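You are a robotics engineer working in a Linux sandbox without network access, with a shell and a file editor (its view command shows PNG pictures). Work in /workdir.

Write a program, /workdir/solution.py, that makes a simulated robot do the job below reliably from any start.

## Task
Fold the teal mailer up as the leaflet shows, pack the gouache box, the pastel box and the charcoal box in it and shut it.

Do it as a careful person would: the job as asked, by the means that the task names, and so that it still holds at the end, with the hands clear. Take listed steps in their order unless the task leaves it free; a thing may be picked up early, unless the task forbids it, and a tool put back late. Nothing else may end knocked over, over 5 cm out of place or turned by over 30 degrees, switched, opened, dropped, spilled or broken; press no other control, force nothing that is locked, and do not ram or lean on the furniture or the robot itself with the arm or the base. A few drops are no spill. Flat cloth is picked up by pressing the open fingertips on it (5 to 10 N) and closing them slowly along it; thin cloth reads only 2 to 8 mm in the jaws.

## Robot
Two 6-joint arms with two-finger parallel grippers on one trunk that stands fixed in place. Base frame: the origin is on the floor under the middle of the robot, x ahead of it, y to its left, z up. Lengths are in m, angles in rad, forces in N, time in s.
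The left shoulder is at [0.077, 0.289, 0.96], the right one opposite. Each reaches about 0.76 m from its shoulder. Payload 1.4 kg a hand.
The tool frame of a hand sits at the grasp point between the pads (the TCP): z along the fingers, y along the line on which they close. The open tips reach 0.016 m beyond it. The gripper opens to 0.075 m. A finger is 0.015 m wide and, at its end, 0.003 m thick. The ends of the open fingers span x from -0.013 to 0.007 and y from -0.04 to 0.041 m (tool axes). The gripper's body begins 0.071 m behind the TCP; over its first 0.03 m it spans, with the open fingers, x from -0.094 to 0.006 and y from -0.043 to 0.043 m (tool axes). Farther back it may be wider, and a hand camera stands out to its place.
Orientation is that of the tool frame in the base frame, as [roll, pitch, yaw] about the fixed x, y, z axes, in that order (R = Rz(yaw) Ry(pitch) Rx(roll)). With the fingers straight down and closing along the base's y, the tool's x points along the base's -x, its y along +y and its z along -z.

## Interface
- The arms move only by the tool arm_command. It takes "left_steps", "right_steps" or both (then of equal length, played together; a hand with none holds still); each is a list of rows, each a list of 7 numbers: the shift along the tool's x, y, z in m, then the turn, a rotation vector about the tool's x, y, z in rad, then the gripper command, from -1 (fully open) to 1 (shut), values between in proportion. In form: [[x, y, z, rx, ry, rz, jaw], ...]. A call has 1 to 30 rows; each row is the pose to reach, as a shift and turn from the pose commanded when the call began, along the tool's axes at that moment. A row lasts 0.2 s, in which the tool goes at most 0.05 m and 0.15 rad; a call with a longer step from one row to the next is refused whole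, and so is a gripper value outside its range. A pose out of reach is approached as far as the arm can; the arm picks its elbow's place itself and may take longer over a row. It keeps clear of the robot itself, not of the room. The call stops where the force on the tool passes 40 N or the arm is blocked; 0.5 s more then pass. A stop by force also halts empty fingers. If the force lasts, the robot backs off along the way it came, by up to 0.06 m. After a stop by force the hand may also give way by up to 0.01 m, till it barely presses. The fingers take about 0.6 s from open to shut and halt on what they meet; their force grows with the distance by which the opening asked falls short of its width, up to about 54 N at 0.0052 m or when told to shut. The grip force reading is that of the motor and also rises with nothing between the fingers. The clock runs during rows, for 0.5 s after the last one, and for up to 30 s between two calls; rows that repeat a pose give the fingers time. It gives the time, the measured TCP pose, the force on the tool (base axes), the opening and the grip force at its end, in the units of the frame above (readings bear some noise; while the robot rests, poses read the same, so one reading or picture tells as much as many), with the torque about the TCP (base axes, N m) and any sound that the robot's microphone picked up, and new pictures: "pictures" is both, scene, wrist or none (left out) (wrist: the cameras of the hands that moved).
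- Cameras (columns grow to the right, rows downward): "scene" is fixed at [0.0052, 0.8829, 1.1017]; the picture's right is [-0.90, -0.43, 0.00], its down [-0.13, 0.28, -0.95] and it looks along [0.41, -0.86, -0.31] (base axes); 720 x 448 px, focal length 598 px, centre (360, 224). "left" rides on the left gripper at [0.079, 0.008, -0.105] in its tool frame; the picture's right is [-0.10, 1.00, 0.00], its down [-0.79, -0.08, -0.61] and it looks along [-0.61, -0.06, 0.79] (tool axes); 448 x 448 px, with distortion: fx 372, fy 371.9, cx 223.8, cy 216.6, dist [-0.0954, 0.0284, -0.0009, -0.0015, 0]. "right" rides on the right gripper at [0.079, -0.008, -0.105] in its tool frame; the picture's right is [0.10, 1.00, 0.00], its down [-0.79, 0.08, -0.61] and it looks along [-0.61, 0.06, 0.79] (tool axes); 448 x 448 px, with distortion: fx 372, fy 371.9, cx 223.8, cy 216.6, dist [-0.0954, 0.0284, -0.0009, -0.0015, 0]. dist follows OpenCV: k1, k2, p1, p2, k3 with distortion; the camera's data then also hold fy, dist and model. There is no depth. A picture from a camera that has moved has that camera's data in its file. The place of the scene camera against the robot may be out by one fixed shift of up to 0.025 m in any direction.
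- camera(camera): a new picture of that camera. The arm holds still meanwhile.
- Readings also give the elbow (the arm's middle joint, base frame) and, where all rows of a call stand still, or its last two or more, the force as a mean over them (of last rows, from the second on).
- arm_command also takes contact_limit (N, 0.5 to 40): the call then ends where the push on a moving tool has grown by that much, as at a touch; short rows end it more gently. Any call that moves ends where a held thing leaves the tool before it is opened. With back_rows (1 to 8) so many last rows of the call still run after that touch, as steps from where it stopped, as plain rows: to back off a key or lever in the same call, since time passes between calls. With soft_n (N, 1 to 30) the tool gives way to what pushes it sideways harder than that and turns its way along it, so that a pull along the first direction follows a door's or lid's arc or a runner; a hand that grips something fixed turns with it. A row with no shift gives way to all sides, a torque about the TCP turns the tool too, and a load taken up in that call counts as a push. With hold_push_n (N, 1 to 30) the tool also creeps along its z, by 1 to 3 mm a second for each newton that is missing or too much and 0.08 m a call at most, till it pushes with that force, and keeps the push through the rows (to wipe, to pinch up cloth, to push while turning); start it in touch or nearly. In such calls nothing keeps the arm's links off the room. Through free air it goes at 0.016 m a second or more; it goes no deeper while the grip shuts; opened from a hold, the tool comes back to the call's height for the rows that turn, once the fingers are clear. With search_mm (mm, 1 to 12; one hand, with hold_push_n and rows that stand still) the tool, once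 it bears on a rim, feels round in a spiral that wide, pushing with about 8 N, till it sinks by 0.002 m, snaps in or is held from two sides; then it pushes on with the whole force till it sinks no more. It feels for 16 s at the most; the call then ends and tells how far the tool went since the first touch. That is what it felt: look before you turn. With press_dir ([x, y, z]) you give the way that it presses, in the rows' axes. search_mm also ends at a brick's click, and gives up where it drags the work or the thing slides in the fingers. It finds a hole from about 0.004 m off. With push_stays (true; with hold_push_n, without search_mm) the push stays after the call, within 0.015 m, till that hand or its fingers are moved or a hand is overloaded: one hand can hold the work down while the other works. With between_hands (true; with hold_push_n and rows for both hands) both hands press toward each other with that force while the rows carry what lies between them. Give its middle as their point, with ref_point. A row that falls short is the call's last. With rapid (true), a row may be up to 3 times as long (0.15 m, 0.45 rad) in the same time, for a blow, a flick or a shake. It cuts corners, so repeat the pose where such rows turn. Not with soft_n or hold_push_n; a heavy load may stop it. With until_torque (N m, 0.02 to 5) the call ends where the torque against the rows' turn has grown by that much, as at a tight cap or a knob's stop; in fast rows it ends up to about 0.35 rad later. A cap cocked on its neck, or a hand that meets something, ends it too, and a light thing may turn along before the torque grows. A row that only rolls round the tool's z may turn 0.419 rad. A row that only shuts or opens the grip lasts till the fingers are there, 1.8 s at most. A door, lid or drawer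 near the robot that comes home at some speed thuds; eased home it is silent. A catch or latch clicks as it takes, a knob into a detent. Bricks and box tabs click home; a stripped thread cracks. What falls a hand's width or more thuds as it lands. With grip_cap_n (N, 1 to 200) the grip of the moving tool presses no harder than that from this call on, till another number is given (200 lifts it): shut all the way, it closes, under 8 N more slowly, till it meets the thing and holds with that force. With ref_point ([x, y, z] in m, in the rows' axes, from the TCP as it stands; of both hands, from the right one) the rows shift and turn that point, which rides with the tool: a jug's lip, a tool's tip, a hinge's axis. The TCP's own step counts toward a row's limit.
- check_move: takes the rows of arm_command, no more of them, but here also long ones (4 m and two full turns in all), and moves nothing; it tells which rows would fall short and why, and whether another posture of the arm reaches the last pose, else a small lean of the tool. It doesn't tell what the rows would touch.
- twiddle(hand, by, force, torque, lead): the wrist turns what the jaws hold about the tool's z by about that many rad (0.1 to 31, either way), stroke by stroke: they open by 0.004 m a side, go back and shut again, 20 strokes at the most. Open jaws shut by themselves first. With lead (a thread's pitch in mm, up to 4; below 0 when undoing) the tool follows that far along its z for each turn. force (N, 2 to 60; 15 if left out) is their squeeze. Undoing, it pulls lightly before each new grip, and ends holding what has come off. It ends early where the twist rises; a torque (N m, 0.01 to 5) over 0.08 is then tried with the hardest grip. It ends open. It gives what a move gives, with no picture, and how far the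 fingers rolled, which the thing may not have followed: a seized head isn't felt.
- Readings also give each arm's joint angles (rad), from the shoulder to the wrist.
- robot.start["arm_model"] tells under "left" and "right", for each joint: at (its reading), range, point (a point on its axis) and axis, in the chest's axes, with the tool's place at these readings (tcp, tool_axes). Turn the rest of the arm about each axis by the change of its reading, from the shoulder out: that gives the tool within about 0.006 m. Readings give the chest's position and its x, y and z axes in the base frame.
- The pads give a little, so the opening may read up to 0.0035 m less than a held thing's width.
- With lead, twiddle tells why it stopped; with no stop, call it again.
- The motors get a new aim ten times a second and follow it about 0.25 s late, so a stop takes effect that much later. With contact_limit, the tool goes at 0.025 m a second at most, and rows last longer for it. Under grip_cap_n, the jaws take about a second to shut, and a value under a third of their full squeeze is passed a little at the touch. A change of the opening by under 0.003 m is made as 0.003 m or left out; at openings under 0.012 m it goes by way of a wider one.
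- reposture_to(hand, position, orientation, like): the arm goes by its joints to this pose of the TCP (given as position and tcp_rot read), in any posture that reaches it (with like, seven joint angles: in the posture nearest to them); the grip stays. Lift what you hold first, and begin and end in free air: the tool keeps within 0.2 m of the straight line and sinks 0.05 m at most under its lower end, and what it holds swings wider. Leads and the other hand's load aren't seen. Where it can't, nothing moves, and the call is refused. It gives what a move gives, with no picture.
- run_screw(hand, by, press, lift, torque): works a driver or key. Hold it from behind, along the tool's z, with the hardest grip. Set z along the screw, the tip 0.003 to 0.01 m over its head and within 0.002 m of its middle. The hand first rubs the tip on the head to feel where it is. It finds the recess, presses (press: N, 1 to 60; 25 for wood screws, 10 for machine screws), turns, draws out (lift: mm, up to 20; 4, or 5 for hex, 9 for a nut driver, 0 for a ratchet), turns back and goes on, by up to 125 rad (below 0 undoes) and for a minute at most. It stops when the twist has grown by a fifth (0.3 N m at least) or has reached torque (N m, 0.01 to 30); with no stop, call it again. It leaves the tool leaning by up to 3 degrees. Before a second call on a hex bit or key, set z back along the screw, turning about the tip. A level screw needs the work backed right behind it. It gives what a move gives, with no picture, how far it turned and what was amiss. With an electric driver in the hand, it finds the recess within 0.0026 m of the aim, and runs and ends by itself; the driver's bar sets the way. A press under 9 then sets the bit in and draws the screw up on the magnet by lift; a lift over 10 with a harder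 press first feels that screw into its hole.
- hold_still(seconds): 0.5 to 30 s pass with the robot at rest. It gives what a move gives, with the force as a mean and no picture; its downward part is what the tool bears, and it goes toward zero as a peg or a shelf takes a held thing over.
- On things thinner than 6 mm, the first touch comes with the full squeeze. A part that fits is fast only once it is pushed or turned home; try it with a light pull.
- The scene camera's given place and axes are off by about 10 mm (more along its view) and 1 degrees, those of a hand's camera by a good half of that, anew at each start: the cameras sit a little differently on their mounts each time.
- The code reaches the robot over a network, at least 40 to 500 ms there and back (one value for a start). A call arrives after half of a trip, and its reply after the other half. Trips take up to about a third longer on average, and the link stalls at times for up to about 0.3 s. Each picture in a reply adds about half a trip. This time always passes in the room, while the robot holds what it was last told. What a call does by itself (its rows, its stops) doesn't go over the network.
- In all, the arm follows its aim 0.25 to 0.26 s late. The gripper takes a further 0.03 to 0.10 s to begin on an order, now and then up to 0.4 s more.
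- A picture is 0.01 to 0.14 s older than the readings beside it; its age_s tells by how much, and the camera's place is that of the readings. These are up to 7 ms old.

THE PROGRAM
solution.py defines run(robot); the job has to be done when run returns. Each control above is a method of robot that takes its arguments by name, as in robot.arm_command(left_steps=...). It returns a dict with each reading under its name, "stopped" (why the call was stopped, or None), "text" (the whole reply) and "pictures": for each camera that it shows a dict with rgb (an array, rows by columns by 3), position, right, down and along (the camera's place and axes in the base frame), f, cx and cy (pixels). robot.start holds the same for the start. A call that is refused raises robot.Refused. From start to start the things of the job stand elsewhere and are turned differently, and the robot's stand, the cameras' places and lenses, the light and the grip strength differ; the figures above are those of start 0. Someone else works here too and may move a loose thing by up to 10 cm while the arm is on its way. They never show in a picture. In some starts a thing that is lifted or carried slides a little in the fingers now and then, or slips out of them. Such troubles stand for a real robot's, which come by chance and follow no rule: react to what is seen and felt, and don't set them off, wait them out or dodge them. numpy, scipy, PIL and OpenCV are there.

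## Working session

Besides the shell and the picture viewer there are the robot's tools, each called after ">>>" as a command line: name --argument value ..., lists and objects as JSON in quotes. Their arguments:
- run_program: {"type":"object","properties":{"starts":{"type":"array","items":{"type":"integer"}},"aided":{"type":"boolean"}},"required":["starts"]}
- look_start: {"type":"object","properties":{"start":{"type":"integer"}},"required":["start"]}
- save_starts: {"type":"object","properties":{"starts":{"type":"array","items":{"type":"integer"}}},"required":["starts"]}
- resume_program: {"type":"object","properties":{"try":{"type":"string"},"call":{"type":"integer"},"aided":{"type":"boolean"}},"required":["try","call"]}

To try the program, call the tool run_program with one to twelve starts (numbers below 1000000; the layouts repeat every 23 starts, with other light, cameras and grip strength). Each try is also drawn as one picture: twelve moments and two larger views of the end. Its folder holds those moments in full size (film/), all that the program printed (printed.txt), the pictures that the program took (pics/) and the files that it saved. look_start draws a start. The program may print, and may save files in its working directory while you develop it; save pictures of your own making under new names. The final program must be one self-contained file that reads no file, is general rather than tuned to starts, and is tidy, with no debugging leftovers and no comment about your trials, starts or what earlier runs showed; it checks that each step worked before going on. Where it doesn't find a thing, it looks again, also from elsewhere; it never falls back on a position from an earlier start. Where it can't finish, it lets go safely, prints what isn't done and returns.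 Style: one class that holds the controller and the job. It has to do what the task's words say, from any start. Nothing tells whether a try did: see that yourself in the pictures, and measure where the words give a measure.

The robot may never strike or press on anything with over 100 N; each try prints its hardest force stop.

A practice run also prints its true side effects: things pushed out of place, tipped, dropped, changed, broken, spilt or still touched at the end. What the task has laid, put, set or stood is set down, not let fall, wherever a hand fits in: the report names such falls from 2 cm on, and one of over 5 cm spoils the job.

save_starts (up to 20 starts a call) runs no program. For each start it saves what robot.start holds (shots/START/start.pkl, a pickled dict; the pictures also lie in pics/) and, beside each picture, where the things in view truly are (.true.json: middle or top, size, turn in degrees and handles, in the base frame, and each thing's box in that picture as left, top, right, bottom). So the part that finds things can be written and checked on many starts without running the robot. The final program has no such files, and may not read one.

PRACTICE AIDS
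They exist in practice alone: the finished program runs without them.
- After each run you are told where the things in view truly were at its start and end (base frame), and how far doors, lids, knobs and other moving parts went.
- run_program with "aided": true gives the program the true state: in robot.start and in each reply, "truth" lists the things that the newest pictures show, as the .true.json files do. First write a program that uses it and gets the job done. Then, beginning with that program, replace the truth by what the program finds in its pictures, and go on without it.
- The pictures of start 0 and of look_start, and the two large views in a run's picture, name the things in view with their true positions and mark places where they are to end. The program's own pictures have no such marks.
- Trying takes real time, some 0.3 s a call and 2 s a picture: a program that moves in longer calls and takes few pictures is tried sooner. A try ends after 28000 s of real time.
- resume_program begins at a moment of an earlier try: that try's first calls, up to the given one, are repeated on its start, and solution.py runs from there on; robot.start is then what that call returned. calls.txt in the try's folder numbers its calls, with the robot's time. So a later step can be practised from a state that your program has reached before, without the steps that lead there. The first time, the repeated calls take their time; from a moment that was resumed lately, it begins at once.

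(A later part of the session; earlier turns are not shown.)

```bash
cd /workdir; cat src/00_head.py src/10_arm.py src/20_card.py
```

```text
"""Folds the teal mailer, packs the three boxes in it and shuts it.

Lengths are in metres and angles in radians, unless a name or a comment says otherwise.
"""
import math

import cv2
import numpy as np
from scipy.spatial.transform import Rotation

MM, DEG = 0.001, math.pi / 180
TABLE_Z = 0.74
HANDS = ("left", "right")
OTHER = {"left": "right", "right": "left"}
SIDE = {"left": 1.0, "right": -1.0}
UP = np.array([0.0, 0.0, 1.0])


def Rx(a):
    c, s = math.cos(a), math.sin(a)
    return np.array([[1, 0, 0], [0, c, -s], [0, s, c]])


def Ry(a):
    c, s = math.cos(a), math.sin(a)
    return np.array([[c, 0, s], [0, 1, 0], [-s, 0, c]])


def Rz(a):
    c, s = math.cos(a), math.sin(a)
    return np.array([[c, -s, 0], [s, c, 0], [0, 0, 1]])


def turn(vector):
    return cv2.Rodrigues(np.asarray(vector, float))[0]


def turn_vector(R):
    return Rotation.from_matrix(R).as_rotvec()


def unit(v):
    v = np.asarray(v, float)
    return v / np.linalg.norm(v, axis=-1, keepdims=True)


def wrap(a):
    return (a + math.pi) % (2 * math.pi) - math.pi


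# ---------------------------------------------------------------- the arms

DOWN = np.diag([-1.0, 1.0, -1.0])
SHOULDER_Z, BASE_X, BASE_Y, SHOULDER_OUT = 0.96, 0.06, 0.3, 0.02
UPPER, FORE, FORE_UP, WRIST, HAND, CRANK = 0.264, 0.245, 0.06, 0.074, 0.1662, 0.044
Q_LOW = np.array([-2.58, -1.536, -1.536, -3.107, -1.536, -2.059])
Q_HIGH = np.array([2.58, 2.059, 1.483, -0.035, 1.536, 2.059])
OPENING = 0.075
TIP = np.array([0.006, 0.0, 0.0155])  # the end of the shut fingers, in tool axes
LINKS = ((SHOULDER_OUT, 0, 0), (0, 0, UPPER), (FORE, 0, FORE_UP), (0, 0, -WRIST), (0, 0, 0), (-CRANK, 0, -HAND))


def about(axis, angle):
    """Rotation matrices about the x, y or z axis (0, 1, 2), for an array of angles."""
    R = np.zeros(np.shape(angle) + (3, 3))
    i, j = (axis + 1) % 3, (axis + 2) % 3
    R[..., axis, axis], R[..., i, i], R[..., j, i] = 1, np.cos(angle), np.sin(angle)
    R[..., j, j], R[..., i, j] = R[..., i, i], -R[..., j, i]
    return R


def chain(hand, q):
    """Points on the six joint axes, the axes, and the tool's place and axes."""
    p, R = np.zeros(q.shape[:-1] + (3,)) + (BASE_X, SIDE[hand] * BASE_Y, SHOULDER_Z), np.eye(3)
    points, axes = [], []
    for k, axis in enumerate((2, 1, 1, 1, 0, 2)):
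        R = R @ about(axis, q[..., k])
        points.append(p)
        axes.append(R[..., axis])
        p = p + R @ LINKS[k]
    return np.stack(points, -2), np.stack(axes, -2), p, R @ DOWN


def solve_arm(hand, p, R):
    """Joint angles for tool poses, and the least room that is left in their ranges."""
    w = p - CRANK * R[..., 0] - HAND * R[..., 2] - (BASE_X, SIDE[hand] * BASE_Y, SHOULDER_Z)
    q0 = np.arctan2(w[..., 1], w[..., 0])
    M = about(2, -q0) @ R @ DOWN
    pitch = np.arctan2(M[..., 0, 2], M[..., 2, 2])
    x = np.hypot(w[..., 0], w[..., 1]) - SHOULDER_OUT + WRIST * np.sin(pitch)
    z = w[..., 2] + WRIST * np.cos(pitch)
    fore, d = math.hypot(FORE, FORE_UP), np.hypot(x, z)
    bend = np.arccos(np.clip((d * d - UPPER ** 2 - fore ** 2) / (2 * UPPER * fore), -1, 1))
    q1 = np.arctan2(x, z) - np.arctan2(fore * np.sin(bend), UPPER + fore * np.cos(bend))
    q2 = bend - math.atan2(FORE, FORE_UP)
    q = np.stack([q0, q1, q2, pitch - q1 - q2, np.arcsin(np.clip(-M[..., 1, 2], -1, 1)),
                  np.arctan2(M[..., 1, 0], M[..., 1, 1])], -1)
    return q, np.minimum(np.minimum(q - Q_LOW, Q_HIGH - q).min(-1), (UPPER + fore - d) * 10)


def hand_axes(heading, lean=0.0, roll=0.0):
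    """Fingers down, the hand's bulk toward `heading`; then tips leaning toward it, and toward its left (degrees)."""
    return about(2, np.radians(heading)) @ about(1, -np.radians(lean)) @ about(0, np.radians(roll)) @ DOWN


def hand_balls():
    """Balls that fill a shut hand (tool axes), their radii, and the side to which each moves as it opens."""
    balls = []
    for z, thick, heel, count in ((14.5, 3, -6, 3), (8, 4, -11, 4), (0, 5, -17, 5), (-10, 7.5, -25, 5), (-20, 10, -32, 5),
                                  (-32, 15, -43, 4), (-45, 21, -58, 4), (-60, 27, -82, 5)):
        balls += [(x, s * thick / 2, z, thick / 2, s) for x in np.linspace(heel, 7 - thick / 2, count) for s in (-1, 1)]
    balls += [(x, y, -75, 11, 0) for x in (-80, -56, -32, -7) for y in (-34, -12, 12, 34)]
    balls += [(-44, 0, z, 31, 0) for z in (-108, -136, -165)]
    balls += [(5, 0, -100, 11, 0), (28, 0, -106, 9, 0), (50, 0, -110, 9, 0), (76, 0, -110, 21, 0)]
    balls = np.array(balls)
    return balls[:, :3] * MM, balls[:, 3] * MM, balls[:, 4:] * (0, 0.5, 0)


BALLS, BALL_RADII, BALL_TRAVEL = hand_balls()
ARM_BALLS = ((4, 5, 0, 0.033), (3, 4, 0, 0.037), (3, 4, 0.5, 0.037), (2, 3, 0.8, 0.042), (2, 3, 0.6, 0.045),
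             (2, 3, 0.4, 0.05), (2, 3, 0.2, 0.05), (2, 3, 0, 0.05))  # between which joints, how far along, radius
BODY_RADII = np.r_[BALL_RADII, 0.031, 0.031, [ball[3] for ball in ARM_BALLS]]


def body_balls(hand, q, opening):
    """Centres of the balls that fill a hand, its wrist and its forearm."""
    points, axes, p, R = chain(hand, q)
    local = BALLS + BALL_TRAVEL * np.asarray(opening)[..., None, None]
    arm = [points[..., 4, :] + out * axes[..., 4, :] for out in (0.04, 0.07)]
    arm += [points[..., a, :] * (1 - share) + points[..., b, :] * share for a, b, share, _ in ARM_BALLS]
    return np.concatenate([p[..., None, :] + local @ np.swapaxes(R, -1, -2), np.stack(arm, -2)], -2)


def cross_matrix(v):
    return np.array([[0, -v[2], v[1]], [v[2], 0, -v[0]], [-v[1], v[0], 0]])


# What makes a hand lie off its reading: joint offsets, sag under gravity, a shift, a lean, a slow
# warp over the table, and the camera's seat on the hand (turn, shift). Expected values and spreads.
ERROR_MEAN = np.r_[np.zeros(6), [0, 2e-3, 3e-3, 12e-3, 12e-3, 0.1], np.zeros(21)]
ERROR_SPREAD = np.r_[[0.012, 0.02, 0.02, 0.07, 0.012, 0.018], [1e-6, 2e-3, 2e-3, 0.012, 0.012, 0.08],
                     [0.012] * 3, [0.012] * 3, [0.012] * 9, [0.009] * 3, [0.005] * 3]
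N_ERROR = len(ERROR_MEAN)


def error_terms(hand, p, R):
    """Matrix from an arm's error terms to the turn and shift of its tool, for a pose as it is read."""
    points, axes, _, _ = chain(hand, solve_arm(hand, p, R)[0])
    centres = np.vstack([points[0], (points[1:5] + points[2:]) / 2, p - R @ (0.04, 0, 0.11)])
    weights = -9.81 * np.array([0, 1.2, 0.9, 0.4, 0.35, 0.7])
    moment = np.cumsum((centres * weights[:, None])[::-1], 0)[::-1] - points * np.cumsum(weights[::-1])[::-1, None]
    torque = axes[:, 0] * moment[:, 1] - axes[:, 1] * moment[:, 0]
    F = np.zeros((6, N_ERROR))
    F[:3, :6], F[3:, :6] = axes.T, np.cross(axes, p - points).T
    F[:, 6:12] = F[:, :6] * torque
    F[3:, 12:15] = F[:3, 15:18] = np.eye(3)
    F[3:, 18:27] = np.kron(np.eye(3), p - (0.38, 0.05, 0.78))
    return F


# ---------------------------------------------------------------- the mailer
# The mailer's own axes: u along its length, v from the front wall to the lid, z up from the table.
# Its panels are given as they lie in the flat blank, in mm; the right half is mirrored for the left.

CARD = 3 * MM


def blank_panels():
    """Name -> (parent, point on the crease, crease axis, outline, which outline edges are cut)."""
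    def whole(half):
        return half + [(-u, v) for u, v in half[::-1]]

    panels = {
        "base": (None, (0, 0), (1, 0), whole([(98.4, -59), (98.4, 59)]), ""),
        "front": ("base", (0, -59), (-1, 0),
                  whole([(3, -114.9), (8, -118), (11, -125.5), (95, -125.5), (95, -59)]), "ccc...ccc."),
        "back": ("base", (0, 59), (1, 0), whole([(95, 59), (95, 126)]), ""),
        "lid": ("back", (0, 126), (1, 0), whole([(87, 126), (87, 241)]), ""),
        "tuck": ("lid", (0, 241), (1, 0),
                 whole([(82, 241), (82, 280), (80.5, 288), (76, 294.5), (69.5, 299), (62, 300.5)]), "c" * 11),
    }
    ear = [(95, 62), (146, 62), (149, 65), (149, 107.5), (123.5, 121.8), (95, 123.8)]
    sides = {
        "outer": ("base", 98.4, [(98.4, -60), (165.4, -60), (165.4, 60), (98.4, 60)], "c.c."),
        "top": ("outer", 165.4, [(165.4, -55.5), (172, -55.5), (172, 55.5), (165.4, 55.5)], "c.c."),
        "inner": ("top", 172, [(172, -55.5), (236.5, -53.5), (236.5, -43), (236.5, -18), (236.5, 18), (236.5, 43),
                               (236.5, 53.5), (172, 55.5)], "cc.c.cc."),
        "front ear": ("front", 95, [(u, -v) for u, v in ear[::-1]], "ccccc."),
        "back ear": ("back", 95, ear, "ccccc."),
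        "wing": ("lid", 87, [(87, 128), (100, 130.5), (110, 135), (120, 143), (130, 155), (144, 176), (144, 213),
                             (87, 233)], "ccccccc."),
    }
    for side, s in (("left", -1), ("right", 1)):
        for name, (parent, u, outline, cut) in sides.items():
            parent = parent if parent in panels else f"{side} {parent}"
            if s < 0:
                outline, cut = [(-a, b) for a, b in outline[::-1]], cut[-2::-1] + cut[-1]
            panels[f"{side} {name}"] = (parent, (s * u, 0), (0, -s), outline, cut)
    return {name: (parent, np.array([*at, 1.5]) * MM, np.array([*axis, 0.0]), np.array(outline) * MM, cut)
            for name, (parent, at, axis, outline, cut) in panels.items()}


PANELS = blank_panels()
CREASES = [name for name in PANELS if name != "base"]
SLOTS = [np.array([(94, 19), (89.3, 19), (89.3, 43), (94, 43)])[::su * sv] * (su * MM, sv * MM)
         for su in (1, -1) for sv in (1, -1)]


def panel_frames(angles):
    """Where the points of the flat blank go at these crease angles: name -> (R, shift)."""
    frames = {"base": (np.eye(3), np.zeros(3))}
    for name in CREASES:
        parent, at, axis, _, _ = PANELS[name]
        R, t = frames[parent]
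        Q = turn(axis * angles.get(name, 0.0))
        frames[name] = (R @ Q, t + R @ (at - Q @ at))
    return frames


def cut_edge_samples(step=4 * MM):
    """Points along the cut edges with their outward normals, and the panel that each belongs to."""
    edges = [(name, outline[i], outline[(i + 1) % len(outline)])
             for name, (_, _, _, outline, cut) in PANELS.items() for i, c in enumerate(cut) if c == "c"]
    edges += [("base", slot[i], slot[(i + 1) % 4]) for slot in SLOTS for i in (1, 3)]
    points, normals, owners = [], [], []
    for name, a, b in edges:
        count, along = max(1, int(np.linalg.norm(b - a) / step)), unit(b - a)
        for k in range(count):
            points.append([*(a + (b - a) * (k + 0.5) / count), CARD / 2])
            normals.append([along[1], -along[0], 0.0])
            owners.append(name)
    return np.array(points), np.array(normals), np.array(owners)


EDGE_POINTS, EDGE_NORMALS, EDGE_OWNERS = cut_edge_samples()




def convex(outline):
    return cv2.convexHull(outline.astype(np.float32))[:, 0].astype(float)


def borders(polygon):
    """Outward normals and offsets of the sides of a convex polygon."""
    normals = unit((np.roll(polygon, -1, 0) - polygon)[:, ::-1] * (1, -1))
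    return normals, (normals * polygon).sum(1)


BORDERS = {name: borders(convex(panel[3])) for name, panel in PANELS.items()}


def panel_gap(name, points):
    """How far points, given in a panel's flat axes, are from it."""
    normals, offsets = BORDERS[name]
    beside, off = (points[..., :2] @ normals.T - offsets).max(-1), np.abs(points[..., 2] - CARD / 2) - CARD / 2
    return np.hypot(np.maximum(beside, 0), np.maximum(off, 0)) + np.minimum(np.maximum(beside, off), 0)
```

```bash
cd /workdir; cat dev/ctl.py
```

```text
from collections import namedtuple
Key = namedtuple('Key', 'tip R width jaw force')   # middle between the fingertips
STIFFNESS = np.array([80, 80, 80, 10, 10, 10.])


def key(finger, uvz, angles, width, jaw=None, push=0.0):
    R = hand_axes(*angles) if np.ndim(angles) == 1 else angles
    return Key(np.array(uvz, float) * MM - finger * R[:, 1] * (width / 2 + 1) * MM, R, width * MM,
               1 - 2 * width / 75 if jaw is None else jaw, -push * UP if np.ndim(push) == 0 else np.array(push, float))


def moved(k, o, Q):
    return k._replace(tip=o + Q @ k.tip, R=Q @ k.R, force=Q @ k.force)


def arc(name, flat, **angles):
    R, t = panel_frames({k.replace('_', ' '): v * DEG for k, v in angles.items()})[name]
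    return (R @ (np.array(flat, float) * MM) + t) / MM


class Ctl:
    def __init__(self, robot):
        self.robot, self.reply = robot, robot.start
        self.belief = Belief()
        self.command = {h: self.read(h) for h in HANDS}
        self.jaw = {h: -1.0 for h in HANDS}
        self.aim = {h: self.where(h) for h in HANDS}
        self.calls = 0
        self.log = []
        self.truth = {}
        self.note(robot.start)
        self.out = open('log.txt', 'w')

    def say(self, *a):
        print(*a, file=self.out, flush=True)

    def note(self, r):
        for t in r.get('truth', []):
            self.truth[t['name'].replace('teal mailer ', '')] = t
        self.fresh = [t['name'].replace('teal mailer ', '') for t in r.get('truth', [])]
        self.log.append((self.calls, dict(r), self.belief.x.copy()))
        if r.get('sound'): self.say('   sound', r['sound'])

    def snap(self):
        S = self.__dict__.setdefault('snaps', {}); last = S[max(S)] if S else None
        P = last['P'] if last and np.array_equal(last['P'], self.belief.P) else self.belief.P.copy()
        S[self.calls] = dict(P=P, x=self.belief.x.copy(), command=dict(self.command), aim={h: tuple(k) for h, k in self.aim.items()}, jaw=dict(self.jaw), truth=dict(self.truth), calls=self.calls,
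                             reply={k: v for k, v in self.reply.items() if k not in ('pictures', 'truth', 'text', 'arm_model')})

    def resume(self, run, n):
        import glob
        d = pickle.load(open(glob.glob(f'/workdir/runs/{run}*')[0] + '/snaps.pkl', 'rb'))[n]
        self.belief.x, self.belief.P = d.pop('x'), d.pop('P'); self.__dict__.update(d); self.aim = {h: Key(*x) for h, x in d['aim'].items()}; self.fresh = []
        self.shown = {n: t.get('now', 0) for n, t in self.truth.items()}

    def call(self, name, **kw):
        self.snap()
        r = getattr(self.robot, name)(**kw)
        self.calls += 1
        if 'left_position' in r or 'right_position' in r:
            self.reply = {**self.reply, **r}
        self.note(r)
        return r

    def read(self, hand):
        return np.array(self.reply[hand + "_position"]), Rotation.from_euler("xyz", self.reply[hand + "_tcp_rot"]).as_matrix()

    def where(self, hand):
        p, R = self.belief.true_pose(hand, *self.read(hand))
        return Key(p + R @ TIP, R, self.reply[hand + '_gripper_width'], self.jaw[hand], np.zeros(3))

    def order(self, hand, k):
        p, R = self.belief.pose_to_read(hand, k.tip - k.R @ TIP, k.R)
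        q, m = solve_arm(hand, p, R)
        if k.force.any():
            points, axes, _, _ = chain(hand, q)
            q = q + np.cross(axes, p + R @ TIP - points) @ k.force / STIFFNESS
            p, R = chain(hand, q)[2:]
            m = min(m, solve_arm(hand, p, R)[1])
        if m < 0: raise RuntimeError(f'{hand} out of reach {q} {m}')
        return p, R

    def play(self, paths, **options):
        count = max(map(len, paths.values()))
        paths = {h: rows + rows[-1:] * (count - len(rows)) for h, rows in paths.items()}
        poses = {h: [self.order(h, k) for k in rows] for h, rows in paths.items()}
        pictures = options.pop('pictures', 'none')
        k = 0
        while k < count:
            n = min(30, count - k)
            for h in poses:
                for i in range(n):
                    if np.linalg.norm(turn_vector(self.command[h][1].T @ poses[h][k + i][1])) > 1.6:
                        n = max(i, 1); break
            steps = {}
            for h in poses:
                p0, R0 = self.command[h]
                steps[h + '_steps'] = [[*map(float, R0.T @ (p - p0)), *map(float, turn_vector(R0.T @ R)), float(row.jaw)] for (p, R), row in zip(poses[h][k:k + n], paths[h][k:k + n])]
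            k += n
            r = self.call('arm_command', **steps, **options, pictures=pictures if k == count else 'none')
            short = [key for key in r if 'reach' in key]
            for h in poses:
                self.command[h], self.aim[h], self.jaw[h] = poses[h][k - 1], paths[h][k - 1], paths[h][k - 1].jaw
            if r['stopped'] or short:
                self.say('STOP', self.calls, r['stopped'], [(key[:5], r[key][:90]) for key in short])
                for h in (HANDS if r['stopped'] else poses): self.command[h], self.aim[h] = self.read(h), self.where(h)
                break
        return r

    def rows(self, hand, keys, speed=0.12, spin=0.55, hold=0):
        a, out = self.aim[hand], []
        for b in keys:
            rv = turn_vector(a.R.T @ b.R)
            n = int(np.ceil(5 * max(0.01, np.linalg.norm(b.tip - a.tip) / speed, np.linalg.norm(rv) / spin, np.linalg.norm(b.force - a.force) / 25)))
            for t in np.arange(1, n + 1) / n:
                w = a.width + (b.width - a.width) * t
                out.append(Key(a.tip + (b.tip - a.tip) * t, a.R @ turn(rv * t), w, b.jaw if 1 in (a.jaw, b.jaw) else 1 - 2 * w / OPENING, a.force + (b.force - a.force) * t))
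            a = b
        return out + out[-1:] * hold

    def move(self, hand, *keys, speed=0.12, spin=0.55, hold=0, exact=0, **options):
        r = self.play({hand: self.rows(hand, keys, speed, spin, hold)}, **options)
        for _ in range(exact):
            miss = keys[-1].tip - self.where(hand).tip
            if np.linalg.norm(miss) < 0.002: break
            r = self.play({hand: self.rows(hand, [self.aim[hand]._replace(tip=self.aim[hand].tip + miss)], .05)})
        return r

    def shift(self, hand, d, **kw):
        k = self.aim[hand]
        return self.move(hand, k._replace(tip=k.tip + d, force=np.zeros(3)), **kw)

    def swing(self, hand, goal, **options):
        a, b = solve_arm(hand, *self.command[hand])[0], solve_arm(hand, *self.order(hand, goal))[0]
        p, R = chain(hand, a + (b - a) * np.linspace(0, 1, 21)[:, None])[2:]
        n = int(np.ceil(20 * max(np.linalg.norm(np.diff(p, axis=0), axis=1).max() / 0.04, np.linalg.norm(turn_vector(np.swapaxes(R[:-1], 1, 2) @ R[1:]), axis=1).max() / 0.13)) or 1)
        poses = [self.belief.true_pose(hand, *chain(hand, a + (b - a) * k / n)[2:]) for k in range(1, n + 1)]
        return self.play({hand: [goal._replace(tip=p + R @ TIP, R=R) for p, R in poses]}, **options)

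    def view(self, hand, r=None):
        r = r or self.call('camera', camera=hand)
        return View(hand, r['pictures'][hand], *self.read(hand), self.reply[hand + '_gripper_width'])

    def blind(self, v):
        dark = ((v.teal < .15) & (v.light < .33 * np.percentile(v.light, 95))).astype(np.uint8)
        return cv2.dilate(cv2.morphologyEx(dark, cv2.MORPH_OPEN, np.ones((7, 7))), np.ones((3, 3))).astype(np.float32)

    def K(self, *a, **kw):
        return moved(key(*a, **kw), *self.belief.mailer())

    def M(self, p):
        o, A = self.belief.mailer(); return (p - o) @ A / MM

    def sync(self):
        if 'teal mailer' not in self.fresh: self.call('camera', camera='scene')
        t = self.truth['teal mailer']
        self.belief.place_mailer(*t['centre'][:2], t['yaw'] * DEG, 0.0005, 0.005)

    def checkpoint(self, name):
        pickle.dump({k: (v.__dict__ if k == 'belief' else {h: tuple(x) for h, x in v.items()} if k == 'aim' else v) for k, v in self.__dict__.items() if k not in ('robot', 'log', 'out', 'snaps')}, open(name + '.ck', 'wb'))
        self.say('checkpoint', name, self.calls)

    def restore(self, path):
        d = pickle.load(open('/workdir/runs/' + path + '.ck', 'rb')); self.belief.__dict__.update(d.pop('belief')); self.__dict__.update(d)
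        self.aim = {h: Key(*x) for h, x in d['aim'].items()} if 'aim' in d else {h: self.where(h) for h in HANDS}

    def tips(self, tag, *hands):
        s = f'{tag} #{self.calls}'; Q = self.belief.mailer()[1]
        f = lambda v: ','.join(f'{x:.0f}' for x in v)
        for h in hands:
            k = self.where(h); y = k.R[:, 1] * (k.width / 2 + MM)
            a = Rotation.from_matrix(Q.T @ k.R @ DOWN).as_euler('ZYX', degrees=True) * (1, -1, 1)
            s += f' {h[0]}:' + (f'L{f(self.M(k.tip + y))} R{f(self.M(k.tip - y))}' if k.width > .008 else f(self.M(k.tip))) + f' A{f(a)} w{k.width * 1000:.1f} g{self.reply[h + "_grasp_force"]:.0f} F{f(np.array(self.reply[h + "_ft_force"]) @ Q)}'
        t = self.truth['teal mailer']
        s += f' | {f(self.M(np.array(t["centre"])))} y{t["yaw"] - self.belief.x[POSE][5] / DEG:.0f} t{t["tilt"]} '
        seen = self.__dict__.setdefault('shown', {})
        for n, t in sorted(self.truth.items()):
            if abs(t.get('now', 0) - seen.get(n, 0)) > 0.9:
                s += ''.join(w[0] for w in n.split()) + f'={t["now"]:.0f} '; seen[n] = t['now']
        self.say(s)

    def angle(self, name):
        if name not in self.fresh: self.call('camera', camera='scene')
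        return self.truth[name]['now']

    def save(self):
        pickle.dump(self.log, open('log.pkl', 'wb')); self.snap(); pickle.dump(self.snaps, open('snaps.pkl', 'wb'))

    def pose(self):
        t = self.truth['teal mailer']
        return f"pose {t['centre']} {t['yaw']} tilt {t['tilt']}"

    def park(self, h, up=.86):
        if self.aim[h].tip[2] < up: self.shift(h, UP * (up - self.aim[h].tip[2]))
        self.swing(h, key(0, (280, 360 * SIDE[h], 920), (0,), self.aim[h].width * 1000))

    def stiffness(self, hand, k):
        points, axes, _, _ = chain(hand, solve_arm(hand, k.tip - k.R @ TIP, k.R)[0])
        J = np.cross(axes, k.tip - points)
        return np.linalg.inv(J.T @ (J / STIFFNESS[:, None]))

    def trace(self, hand, steps, speed=.06, gain=.7, tag=None, also=(), **options):
        extra = np.zeros(3)
        for n, (k, Q) in enumerate(steps):
            Q = self.belief.mailer()[1] @ Q
            r = self.move(hand, k._replace(force=k.force + Q @ extra), speed=speed, pictures='scene' if tag and n % 2 == (len(steps) - 1) % 2 else 'none', **options)
            miss = k.tip - self.where(hand).tip
            if tag and n % 2 == (len(steps) - 1) % 2: self.tips(f'{tag}{n} m{(miss @ Q / MM).round()} x{extra.round()}', hand, *also)
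            if r['stopped']: raise RuntimeError('stopped')
            extra = np.clip(extra + gain * Q.T @ self.stiffness(hand, k) @ miss, -12, 12)
```

```bash
cd /workdir; cat dev/ops.py dev/plan.py dev/push.py; for f in e21 e22 e23 e27; do echo "## $f"; cat dev/$f.py; done
```

```text
def moment(a, length=190): return .008 * length / 190 * np.clip(a, -16, 16)
def axes2(h, lean, roll): return Rz(h * DEG) @ Rx(roll * DEG) @ Ry(-lean * DEG) @ DOWN
FLIP = np.diag([-1., 1, 1])

def mirrored(k, s):
    return k if s > 0 else k._replace(tip=FLIP @ k.tip, R=FLIP @ k.R @ np.diag([1., -1, 1]), force=FLIP @ k.force)

def frame(name, angles): return panel_frames({k: v * DEG for k, v in angles.items()})[name]

def touch(name, flat, angles, R, w=0, finger=0, force=0):
    Q, t = frame(name, angles)
    k = key(finger, (Q @ (np.array([*flat, 0]) * MM) + t) / MM, R, w, None if w else .97, Q[:, 2] * force)
    B = (k.tip + (BALLS + BALL_TRAVEL * k.width - TIP) @ R.T - t) @ Q
    n, o = BORDERS[name]; beside = np.maximum((B[:, :2] @ n.T - o).max(-1), 0)
    high = np.where(beside < BALL_RADII, B[:, 2] + np.sqrt(np.maximum(BALL_RADII ** 2 - beside ** 2, 0)), -1)
    return k._replace(tip=k.tip - Q[:, 2] * high.max()), Q

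def card_room(c, hand, k, angles):
    o, M = c.belief.mailer()
    B = (body_balls(hand, solve_arm(hand, k.tip - k.R @ TIP, k.R)[0], k.width) - o) @ M
    return min((round((panel_gap(n, (B - t) @ R) - BODY_RADII)[70:].min() * 1000), n) for n, (R, t) in panel_frames({a: v * DEG for a, v in angles.items()}).items())

def W(c, k, s=1): return moved(mirrored(k, s), *c.belief.mailer())

def hold_key(z, w, push=0): return key(0, (-55, -58, z), (0, 30, 0), w, None if w > 3 else 1, push)

def grab(c, s):
    h = 'left' if s > 0 else 'right'
    c.swing(h, W(c, hold_key(110, 40), s)); c.move(h, W(c, hold_key(40, 40), s), hold=1, exact=1)
    c.move(h, W(c, hold_key(40, 3), s), hold=1, grip_cap_n=200); c.tips('grab', h)

def carry(c, s, x, y, yaw):
    h = 'left' if s > 0 else 'right'
    p0 = c.belief.x[POSE][[0, 1, 5]]; p1 = np.array([x, y, yaw * DEG])
    at = lambda p, z: moved(mirrored(hold_key(z, 3), s), np.array([*p[:2], TABLE_Z]), Rz(p[2]))
    c.move(h, at(p0, 80), speed=.06, pictures='scene'); c.tips('lifted', h)
    c.move(h, *[at(p0 + (p1 - p0) * t, 80) for t in np.linspace(0, 1, 9)[1:]], speed=.08, spin=.4)
    c.move(h, at(p1, 50)); c.move(h, at(p1, 40)._replace(force=-10 * UP), speed=.03, pictures='scene'); c.say(c.pose()); c.sync(); c.tips('down', h)

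def ears(c, s, S):
    h = 'right' if s > 0 else 'left'
    T = lambda steps: [(W(c, k, s), Q if s > 0 else FLIP @ Q @ FLIP) for k, Q in steps]
    up = lambda k, d: W(c, k._replace(tip=k.tip + np.array(d) * MM, force=np.zeros(3)), s)
    steps = [touch('right back ear', (130, 92), {**S, 'right back ear': e}, axes2(90, lean, roll), force=moment(e, 62) / .038 * (e > 0))
             for e, lean, roll in ((-35, 10, 50), (5, 12, 50), (35, 20, 48), (60, 30, 45), (85, 37, 40), (105, 40, 33), (125, 42, 25), (142, 42, 15))]
    c.swing(h, up(steps[0][0], (70, 0, 60))); c.move(h, up(steps[0][0], (0, 0, 0)), speed=.08); c.tips('behind', h)
    c.trace(h, T(steps[1:]), tag='be'); c.call('hold_still', seconds=4)
    c.move(h, up(steps[6][0], (0, -5, 0)), up(steps[5][0], (0, -15, 10)), up(steps[4][0], (10, -25, 25)), up(steps[3][0], (60, -50, 60)), pictures='scene'); c.tips('off', h)
    steps = [touch('right front ear', (130, -94), {**S, 'right front ear': e}, axes2(90, 25, 20), force=moment(e, 62) / .038 * (e > 0)) for e in (-35, 5, 35, 60, 85, 105, 125, 148)]
    c.move(h, up(steps[0][0], (20, 0, 60))); c.move(h, up(steps[0][0], (0, 0, 0)), speed=.08); c.tips('before', h)
    c.trace(h, T(steps[1:]), tag='fe'); c.call('hold_still', seconds=4)
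    c.move(h, *[up(steps[i][0], (0, 0, 0)) for i in (6, 5, 4)], up(steps[3][0], (10, 5, 0)), up(steps[3][0], (40, 0, 70)), pictures='scene'); c.tips('off', h)

def side(c, s, S):
    h, g = ('right', 'left') if s > 0 else ('left', 'right')
    T = lambda steps: [(W(c, k, s), Q if s > 0 else FLIP @ Q @ FLIP) for k, Q in steps]
    K = lambda u, z, w=0, lean=0, roll=50, f=1, push=0: W(c, key(f, (u, -15, z), axes2(90, lean, roll), w, None if w else .97, push), s)
    c.swing(h, K(262, 45)); c.move(h, K(262, 7), speed=.06)
    c.move(g, W(c, hold_key(78, 3), s), speed=.06, pictures='scene'); c.tips('lift', g, h)
    c.move(h, K(225, 8), K(213, 14), speed=.06)
    c.move(g, W(c, hold_key(40, 3, 12), s), speed=.05, pictures='scene'); c.tips('down', g, h)
    steps = []
    for phi, tau, w, lean, roll in ((20, 8, 0, 0, 50), (35, 10, 25, 0, 50), (50, 12, 45, 0, 50), (70, 15, 55, 8, 50), (85, 20, 60, 15, 48), (90, 28, 60, 18, 46), (90, 37, 60, 20, 42), (90, 47.5, 58, 22, 35), (90, 60, 46, 22, 22), (90, 72.5, 32, 22, 10), (90, 83, 17, 22, 2)):
        A = {**S, 'right outer': phi, 'right top': tau, 'right inner': tau}; R = axes2(90, lean, roll); Q = frame('right inner', A)[0]
        k = key(1, arc('right inner', (210, -15, -1.5), **A), R, w, None if w else .97, Q[:, 2] * moment(tau, 111) / .042 * (phi < 90 or tau < 40))
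        steps.append((k, np.eye(3)))
    for k, Q in T(steps):
        c.move(h, k, speed=.06, pictures='scene'); c.tips(f'm{((k.tip - c.where(h).tip) @ c.belief.mailer()[1] / MM).round()}', h)
    c.move(h, K(94.5, 28, 11, 22, 0, 0)._replace(jaw=1), hold=3, pictures='scene'); c.tips('squeeze', h)
    c.move(h, K(94.5, 28, 30, 22, 0, 0), hold=2, pictures='scene'); c.tips('open', h)

def back_wall(c):
    R = lambda v, z, push=0, roll=55, u=28: c.K(0, (u, v, z), (0, 0, roll), 0, .97, push)
    L = lambda v, z, push=0, roll=-55, w=45, u=0: c.K(-1, (u, v, z), (0, 0, roll), w, None if w else .97, push)
    c.move('left', L(315, 5, roll=-42, w=0), speed=.03, hold=1, exact=1)
    c.move('left', L(288, 6, roll=-42, w=0), speed=.04)
    c.move('left', L(272, 46, roll=-48, w=0), L(268, 48), speed=.05)
    c.move('left', L(118, 48), speed=.06, pictures='scene'); c.tips('under', 'left')
    Q = lambda a: Rx(a * DEG)
    step = lambda v, a, more=0: (L(*arc('back', (0, v, -1.5), back=a)[1:], Q(a)[:, 2] * (moment(a) / (v - 59) / MM + 1.5 + more), w=45 if a < 100 else 20), Q(a))
    c.trace('left', [step(*x) for x in ((120, 48), (116, 60), (114, 75), (114, 90), (114, 105), (114, 120), (114, 134))], tag='b', also=['right'])
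    c.move('right', R(-30, 45), R(-62, 58), R(-110, 62), R(-200, 70), speed=.1, pictures='scene'); c.tips('off', 'right', 'left')
    c.trace('left', [step(114, 143, 3), step(114, 151, 6), step(114, 158, 8)], tag='b'); c.call('hold_still', seconds=5)
    B = lambda a: L(*arc('back', (0, 114, -1.5), back=a)[1:], w=20)
    c.move('left', *map(B, (140, 125, 110, 90, 70)), L(130, 60, w=20), L(190, 60, w=20), speed=.1, pictures='scene'); c.tips('back', 'left')
def gaps(c, hand, q, opening):
    """Room (m) that an arm has at each of these postures."""
    B = body_balls(hand, q, opening)
    g = (B[..., 2] - BODY_RADII).min(-1) - TABLE_Z - 0.02
    d = np.stack([B[..., 0] - .157, np.abs(B[..., 2] - .847) - .047], -1)
    g = np.minimum(g, (np.linalg.norm(np.maximum(d, 0), axis=-1) + np.minimum(d.max(-1), 0) - BODY_RADII)[..., :-3].min(-1) - 0.01)
    o, M = c.belief.mailer(); local = (B - o) @ M
    for n, (R, t) in panel_frames({a: v * DEG for a, v in c.S.items()}).items():
        g = np.minimum(g, (panel_gap(n, (local - t) @ R) - BODY_RADII).min(-1))
    k = c.where(OTHER[hand]); O = body_balls(OTHER[hand], solve_arm(OTHER[hand], k.tip - k.R @ TIP, k.R)[0], k.width)[12:]
    D = np.sqrt(np.maximum((B * B).sum(-1)[..., None] + (O * O).sum(-1) - 2 * B @ O.T, 0)) - BODY_RADII[:, None] - BODY_RADII[12:]
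    return np.minimum(g, D.min((-1, -2)) - 0.015)

def route(c, hand, a, b, opening):
    weight = np.array([.4, .4, .35, .25, .2, .1])
    ends = np.array([a, b]); tight = gaps(c, hand, ends, opening) - 0.003
    def free(p, q):
        path = p + (q - p) * np.linspace(0, 1, 2 + int(np.linalg.norm((q - p) * weight) / 0.015))[:, None]
        need = np.minimum((tight + 0.15 * np.linalg.norm((path[:, None] - ends) * weight, axis=-1)).min(1), 0.025)
        return (gaps(c, hand, path, opening) >= need).all()
    if free(a, b): return [a, b]
    rng = np.random.default_rng(1); trees = [[[a]], [[b]]]
    for n in range(600):
        tree, other = trees[n % 2], trees[1 - n % 2]
        base = tree[rng.integers(len(tree))]
        q = np.clip(base[-1] + rng.normal(size=6) * .05 / weight + (other[0][0] - base[-1]) * rng.uniform(0, .4), Q_LOW + .1, Q_HIGH - .1)
        near = min(tree, key=lambda p: np.linalg.norm((p[-1] - q) * weight))
        if not free(near[-1], q): continue
        tree.append(near + [q])
        near = min(other, key=lambda p: np.linalg.norm((p[-1] - q) * weight))
        if free(near[-1], q):
            path = (tree[-1] + near[::-1])[::1 - 2 * (n % 2)]; out = [path[0]]; i = 0
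            while i < len(path) - 1:
                i = next(j for j in range(len(path) - 1, i, -1) if j == i + 1 or free(path[i], path[j])); out.append(path[i])
            return out
    raise RuntimeError(f'no route {tight}')

def travel(c, hand, goal, **options):
    joints = lambda k: solve_arm(hand, k.tip - k.R @ TIP, k.R)[0]
    way = route(c, hand, joints(c.aim[hand]), joints(goal), max(goal.width, c.aim[hand].width)); rows = []
    for a, b in zip(way, way[1:]):
        p, R = chain(hand, a + (b - a) * np.linspace(0, 1, 21)[:, None])[2:]
        n = int(np.ceil(20 * max(np.linalg.norm(np.diff(p, axis=0), axis=1).max() / 0.035, np.linalg.norm(turn_vector(np.swapaxes(R[:-1], 1, 2) @ R[1:]), axis=1).max() / 0.125)) or 1)
        rows += [goal._replace(tip=p + R @ TIP, R=R) for p, R in zip(*chain(hand, a + (b - a) * (np.arange(1, n + 1) / n)[:, None])[2:])]
    if len(way) > 2: c.say('route', hand, len(way), len(rows))
    return c.play({hand: rows}, **options)
Ctl.swing = travel
Ctl.park = lambda c, h: travel(c, h, key(0, (260, 380 * SIDE[h], 920), (0,), c.aim[h].width * 1000))
from scipy.optimize import linprog

def push_options():
    """Places on the flat blank's rim to push at: point, outward normal, the blank's twist about its origin per metre."""
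    middle, gyration, options = np.array([0, 0.052]), 0.14, []
    spots = [((40, -125.5), (0, -1)), ((80, -125.5), (0, -1)), ((105, -123.5), (0, -1)), ((149, -88), (1, 0)), ((200, -55), (0, -1)), ((238, -31), (1, 0)),
             ((238, 31), (1, 0)), ((200, 55), (0, 1)), ((149, 88), (1, 0)), ((144, 195), (1, 0)), ((118, 222), (.33, .94)), ((82, 265), (1, 0)), ((40, 300.5), (0, 1)), ((5, 300.5), (0, 1))]
    for s in (1, -1):
        for p, n in spots:
            p, n = np.array(p) * (s, 1) * MM, unit(n) * (s, 1)
            for slant in (-0.25, 0, 0.25):
                f, r = -Rz(slant)[:2, :2] @ n, p - middle
                spin = (r[0] * f[1] - r[1] * f[0]) / gyration ** 2
                way = f + spin * np.array([-r[1], r[0]])
                options.append([*p, *n, *np.r_[f + spin * np.array([middle[1], -middle[0]]), spin] / np.linalg.norm(way)])
    return np.array(options)

PUSHES = push_options()

def carried(twist, s, p):
    """Where a point of the blank gets to after s of a constant twist."""
    a = twist[2] * s + 1e-9
    c, d = math.sin(a) / a, (1 - math.cos(a)) / a
    return Rz(a) @ p + s * np.array([c * twist[0] - d * twist[1], d * twist[0] + c * twist[1], 0])

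def push_to(c, x, y, yaw):
    last = None
    for _ in range(10):
        c.sync(); o, M = c.belief.mailer()
        dyaw = wrap(yaw * DEG - c.belief.x[POSE][5]); d = Rz(-dyaw / 2) @ M.T @ (np.array([x, y, TABLE_Z]) - o)
        c.say('push', c.pose())
        if np.linalg.norm(d) < .015 and abs(dyaw) < .06: break
        plans = []
        for k, (u, v, nu, nv, *tw) in enumerate(PUSHES):
            p, n = np.array([u, v, 0]), np.array([nu, nv, 0])
            path = np.array([o + M @ (p + .016 * n)] + [o + M @ carried(tw, s, p + .004 * n) for s in np.arange(0, .161, .02)])
            best = None
            for h in HANDS:
                az = math.degrees(math.atan2(path[3, 1] - .3 * SIDE[h], path[3, 0] - BASE_X))
                for lean in (2, 25):
                    R = hand_axes(az, lean)
                    if lean > 5 and unit(path[3] - path[1]) @ Rz(az * DEG)[:, 0] > .3: continue
                    q, m = solve_arm(h, np.r_[path[:1] + .04 * UP, path] - R @ TIP, R)
                    m = np.minimum(m, (platform(body_balls(h, q, 0.)) - .015) * 10)
                    ok = int(np.cumprod(m > .12).sum())
                    if ok >= 5 and (best is None or ok > best[0]): best = (ok, h, R)
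            if best: plans.append((k, path[0], (best[0] - 3) * .02, *best[1:]))
        T = PUSHES[[p[0] for p in plans], 4:].T * [[1], [1], [.17]]
        res = linprog(np.r_[np.ones(len(plans)), np.full(6, 4.)], A_eq=np.c_[T, np.eye(3), -np.eye(3)], b_eq=[*d[:2], dyaw * .17])
        i = int(res.x[:-6].argmax()); k, start, most, h, R = plans[i]; s = min(res.x[i], most)
        u, v, nu, nv, *tw = PUSHES[k]; p = np.array([u + .004 * nu, v + .004 * nv, 0])
        c.say('   ', h, (PUSHES[k, :4] * 1000).round(), round(s, 3), res.x[res.x > 1e-3], len(plans), 'expect', (o + M @ carried(tw, s, np.zeros(3)))[:2], round((c.belief.x[POSE][5] + tw[2] * s) / DEG))
        at = lambda p, push=0: Key(p, R, 0., .97, -push * UP)
        if last == OTHER[h]: c.park(last)
        last = h
        c.swing(h, at(start + .04 * UP)); c.move(h, at(start + .008 * UP)); c.move(h, at(start, 3), speed=.03)
        c.move(h, *[at(o + M @ carried(tw, t, p), 3) for t in np.linspace(0, s + .004, 2 + int(s / .015))], speed=.08); c.tips('pushed', h)
        c.move(h, at(c.where(h).tip + .05 * UP))
    if last: c.park(last)

def platform(B):
    d = np.stack([B[..., 0] - .157, np.abs(B[..., 2] - .847) - .047], -1)
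    return (np.linalg.norm(np.maximum(d, 0), axis=-1) + np.minimum(d.max(-1), 0) - BODY_RADII)[..., :-3].min(-1)
## e21
def prebend(c, h, name, spot, heading, span, tilt=32):
    """spot: inner fingertip; heading: such that the hand's left finger is the inner one (tilt>0) """
    s = 1 if tilt > 0 else -1
    inward = Rz(heading * DEG)[:, 1] * s
    K = lambda z, t, w, jaw=None, back=0, push=0: c.K(s, np.array([*spot, z]) + inward * back, (heading, 2, -t * s), w, jaw, push)
    c.swing(h, K(40, -2.8, 75, back=3))
    c.move(h, K(10, -2.8, 75, back=3), hold=1)
    c.move(h, K(3, -2.8, 75, back=3, push=8), speed=0.03, hold=1); c.tips('press', h)
    c.move(h, K(3, -2.8, span + 1.5, push=8), hold=1); c.tips('near', h)
    w = span + .5
    c.move(h, K(3, -1.5, w, push=24))
    c.move(h, K(3, -1.5, w, 1, push=24), hold=1, grip_cap_n=18); c.tips('grip', h)
    w = c.reply[h + '_gripper_width'] * 1000
    c.move(h, *[K(3, a, w, 1, push=24) for a in (10, 20, abs(tilt))], spin=0.4); c.tips('roll', h)
    c.move(h, K(3, abs(tilt), 75, back=1, push=10), hold=1, grip_cap_n=200); c.tips('open', h)
    c.move(h, K(15, abs(tilt), 75, back=1), K(50, 0, 75))

def exp(c):
    c.restore('023_start1/a')
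    push_to(c, .395, .05, 8)
    c.sync(); c.checkpoint('w')
    prebend(c, 'right', 'front wall', (-45, -57), 0, 66.5)
    c.park('right'); c.sync()
    prebend(c, 'left', 'tuck', (0, 236), 0, 64.5, -32)
    c.sync(); c.tips('end'); c.say(c.pose()); c.checkpoint('p')
## e22
def moment(a): return .007 * min(a, 10.4 + .35 * a)

def exp(c):
    c.restore('030_start1/p')
    L = lambda v, z, push=0, roll=-45, u=-25: c.K(0, (u, v, z), (0, 0, roll), 0, .97, push)
    R = lambda v, z, push=0, roll=55, u=28: c.K(0, (u, v, z), (0, 0, roll), 0, .97, push)
    c.swing('left', L(-5, 50)); c.move('left', L(-5, 12)); c.move('left', L(-5, 3, 20), speed=.03); c.tips('hold', 'left')
    c.swing('right', R(-145, 45)); c.move('right', R(-145, 12)); c.move('right', R(-145, 4), speed=.03, hold=1, exact=1); c.tips('low', 'right')
    c.move('right', R(-116, 5), speed=.04, pictures='scene'); c.tips('in', 'right')
    Q = lambda a: Rx(-a * DEG)
    F = lambda a, s=.052: Q(a)[:, 2] * moment(a) / s
    steps = [(R(-109, 18, F(25, .066)), Q(25)), (R(-99, 33, F(40, .06)), Q(40))]
    steps += [(R(*arc('front', (0, -111, -1.5), front=a)[1:], F(a)), Q(a)) for a in (55, 70, 85, 100, 115, 130, 145, 160)]
    c.trace('right', steps, tag='f', also=['left'])
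    c.move('left', L(20, 20), L(60, 50), L(315, 60, roll=-42), L(315, 12, roll=-42), pictures='scene'); c.tips('left off', 'right'); c.sync()
    c.checkpoint('f')
    L = lambda v, z, push=0, roll=-55, u=0: c.K(0, (u, v, z), (0, 0, roll), 0, .97, push)
    c.move('left', L(315, 4, roll=-42), speed=.03, hold=1, exact=1); c.tips('low', 'left')
    c.move('left', L(290, 5, roll=-42), speed=.04, pictures='scene'); c.tips('in', 'left')
    Q = lambda a: Rx(a * DEG)
    steps = [(L(278, 30, roll=-48), Q(10)), (L(262, 60), Q(20)), (L(245, 100), Q(30))]
    for v, a, lid in ((275, 27, 15), (241, 36, 16), (216, 45, 16), (190, 55, 15), (150, 68, 8), (114, 80, 0), (114, 95, 0), (114, 110, 0), (114, 125, 0), (114, 140, 0), (114, 152, 0)):
        p = arc('tuck' if v > 241 else 'lid' if v > 126 else 'back', (0, v, -1.5), back=a, lid=lid, tuck=13)
        steps.append((L(*p[1:], Q(a)[:, 2] * moment(a) / (v - 59) / MM), Q(a)))
    c.trace('left', steps, tag='b', also=['right'])
    B = lambda a: L(*arc('back', (0, 114, -1.5), back=a)[1:])
    c.move('left', *map(B, (130, 110, 90, 70)), L(130, 60), speed=.1, pictures='scene'); c.tips('back', 'left')
    c.move('right', R(-15, 35), R(-50, 80), R(-120, 90), speed=.08, pictures='scene'); c.tips('off', 'right')
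    c.call('hold_still', seconds=10); c.call('camera', camera='scene'); c.tips('10s'); c.say(c.pose()); c.checkpoint('b')
## e23
def moment(a): return .007 * min(a, 10.4 + .35 * a)

def exp(c):
    c.restore('032_start1/f')
    R = lambda v, z, push=0, roll=55, u=28: c.K(0, (u, v, z), (0, 0, roll), 0, .97, push)
    L = lambda v, z, push=0, roll=-55, w=45, u=0: c.K(-1, (u, v, z), (0, 0, roll), w, None if w else .97, push)
    c.move('left', L(315, 5, roll=-42, w=0), speed=.03, hold=1, exact=1); c.tips('low', 'left')
    c.move('left', L(288, 6, roll=-42, w=0), speed=.04, pictures='scene'); c.tips('in', 'left')
    c.move('left', L(272, 46, roll=-48, w=0), L(268, 48), speed=.05, pictures='scene'); c.tips('open', 'left')
    for v in (235, 205, 175, 145, 118):
        c.move('left', L(v, 48), speed=.06, pictures='scene'); c.tips(f'v{v}', 'left')
    Q = lambda a: Rx(a * DEG)
    steps = []
    for v, a in ((120, 48), (116, 60), (114, 75), (114, 90), (114, 105), (114, 120), (114, 133), (114, 146)):
        p = arc('back', (0, v, -1.5), back=a)
        steps.append((L(*p[1:], Q(a)[:, 2] * moment(a) / (v - 59) / MM, w=45 if a < 100 else 20), Q(a)))
    c.trace('left', steps, tag='b', also=['right'])
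    B = lambda a: L(*arc('back', (0, 114, -1.5), back=a)[1:], w=20)
    c.move('left', *map(B, (130, 110, 90, 70)), L(130, 60, w=20), speed=.1, pictures='scene'); c.tips('back', 'left')
    c.move('right', R(-25, 45), R(-60, 75), R(-120, 90), speed=.08, pictures='scene'); c.tips('off', 'right')
    c.call('hold_still', seconds=20); c.call('camera', camera='scene'); c.tips('20s'); c.say(c.pose()); c.checkpoint('b')
## e27
def exp(c):
    c.restore('032_start1/f'); back_wall(c); c.S = S = {'front': 88, 'back': c.angle('back wall'), 'tuck': 14}
    c.sync(); c.park('right')
    grab(c, 1); carry(c, 1, .45, .12, -90); S['back'] = c.angle('back wall')
    ears(c, 1, S); c.say(c.pose())
    S.update({'back': c.angle('back wall'), 'right back ear': 85, 'right front ear': 88}); c.sync()
    side(c, 1, S); c.say(c.pose())
```

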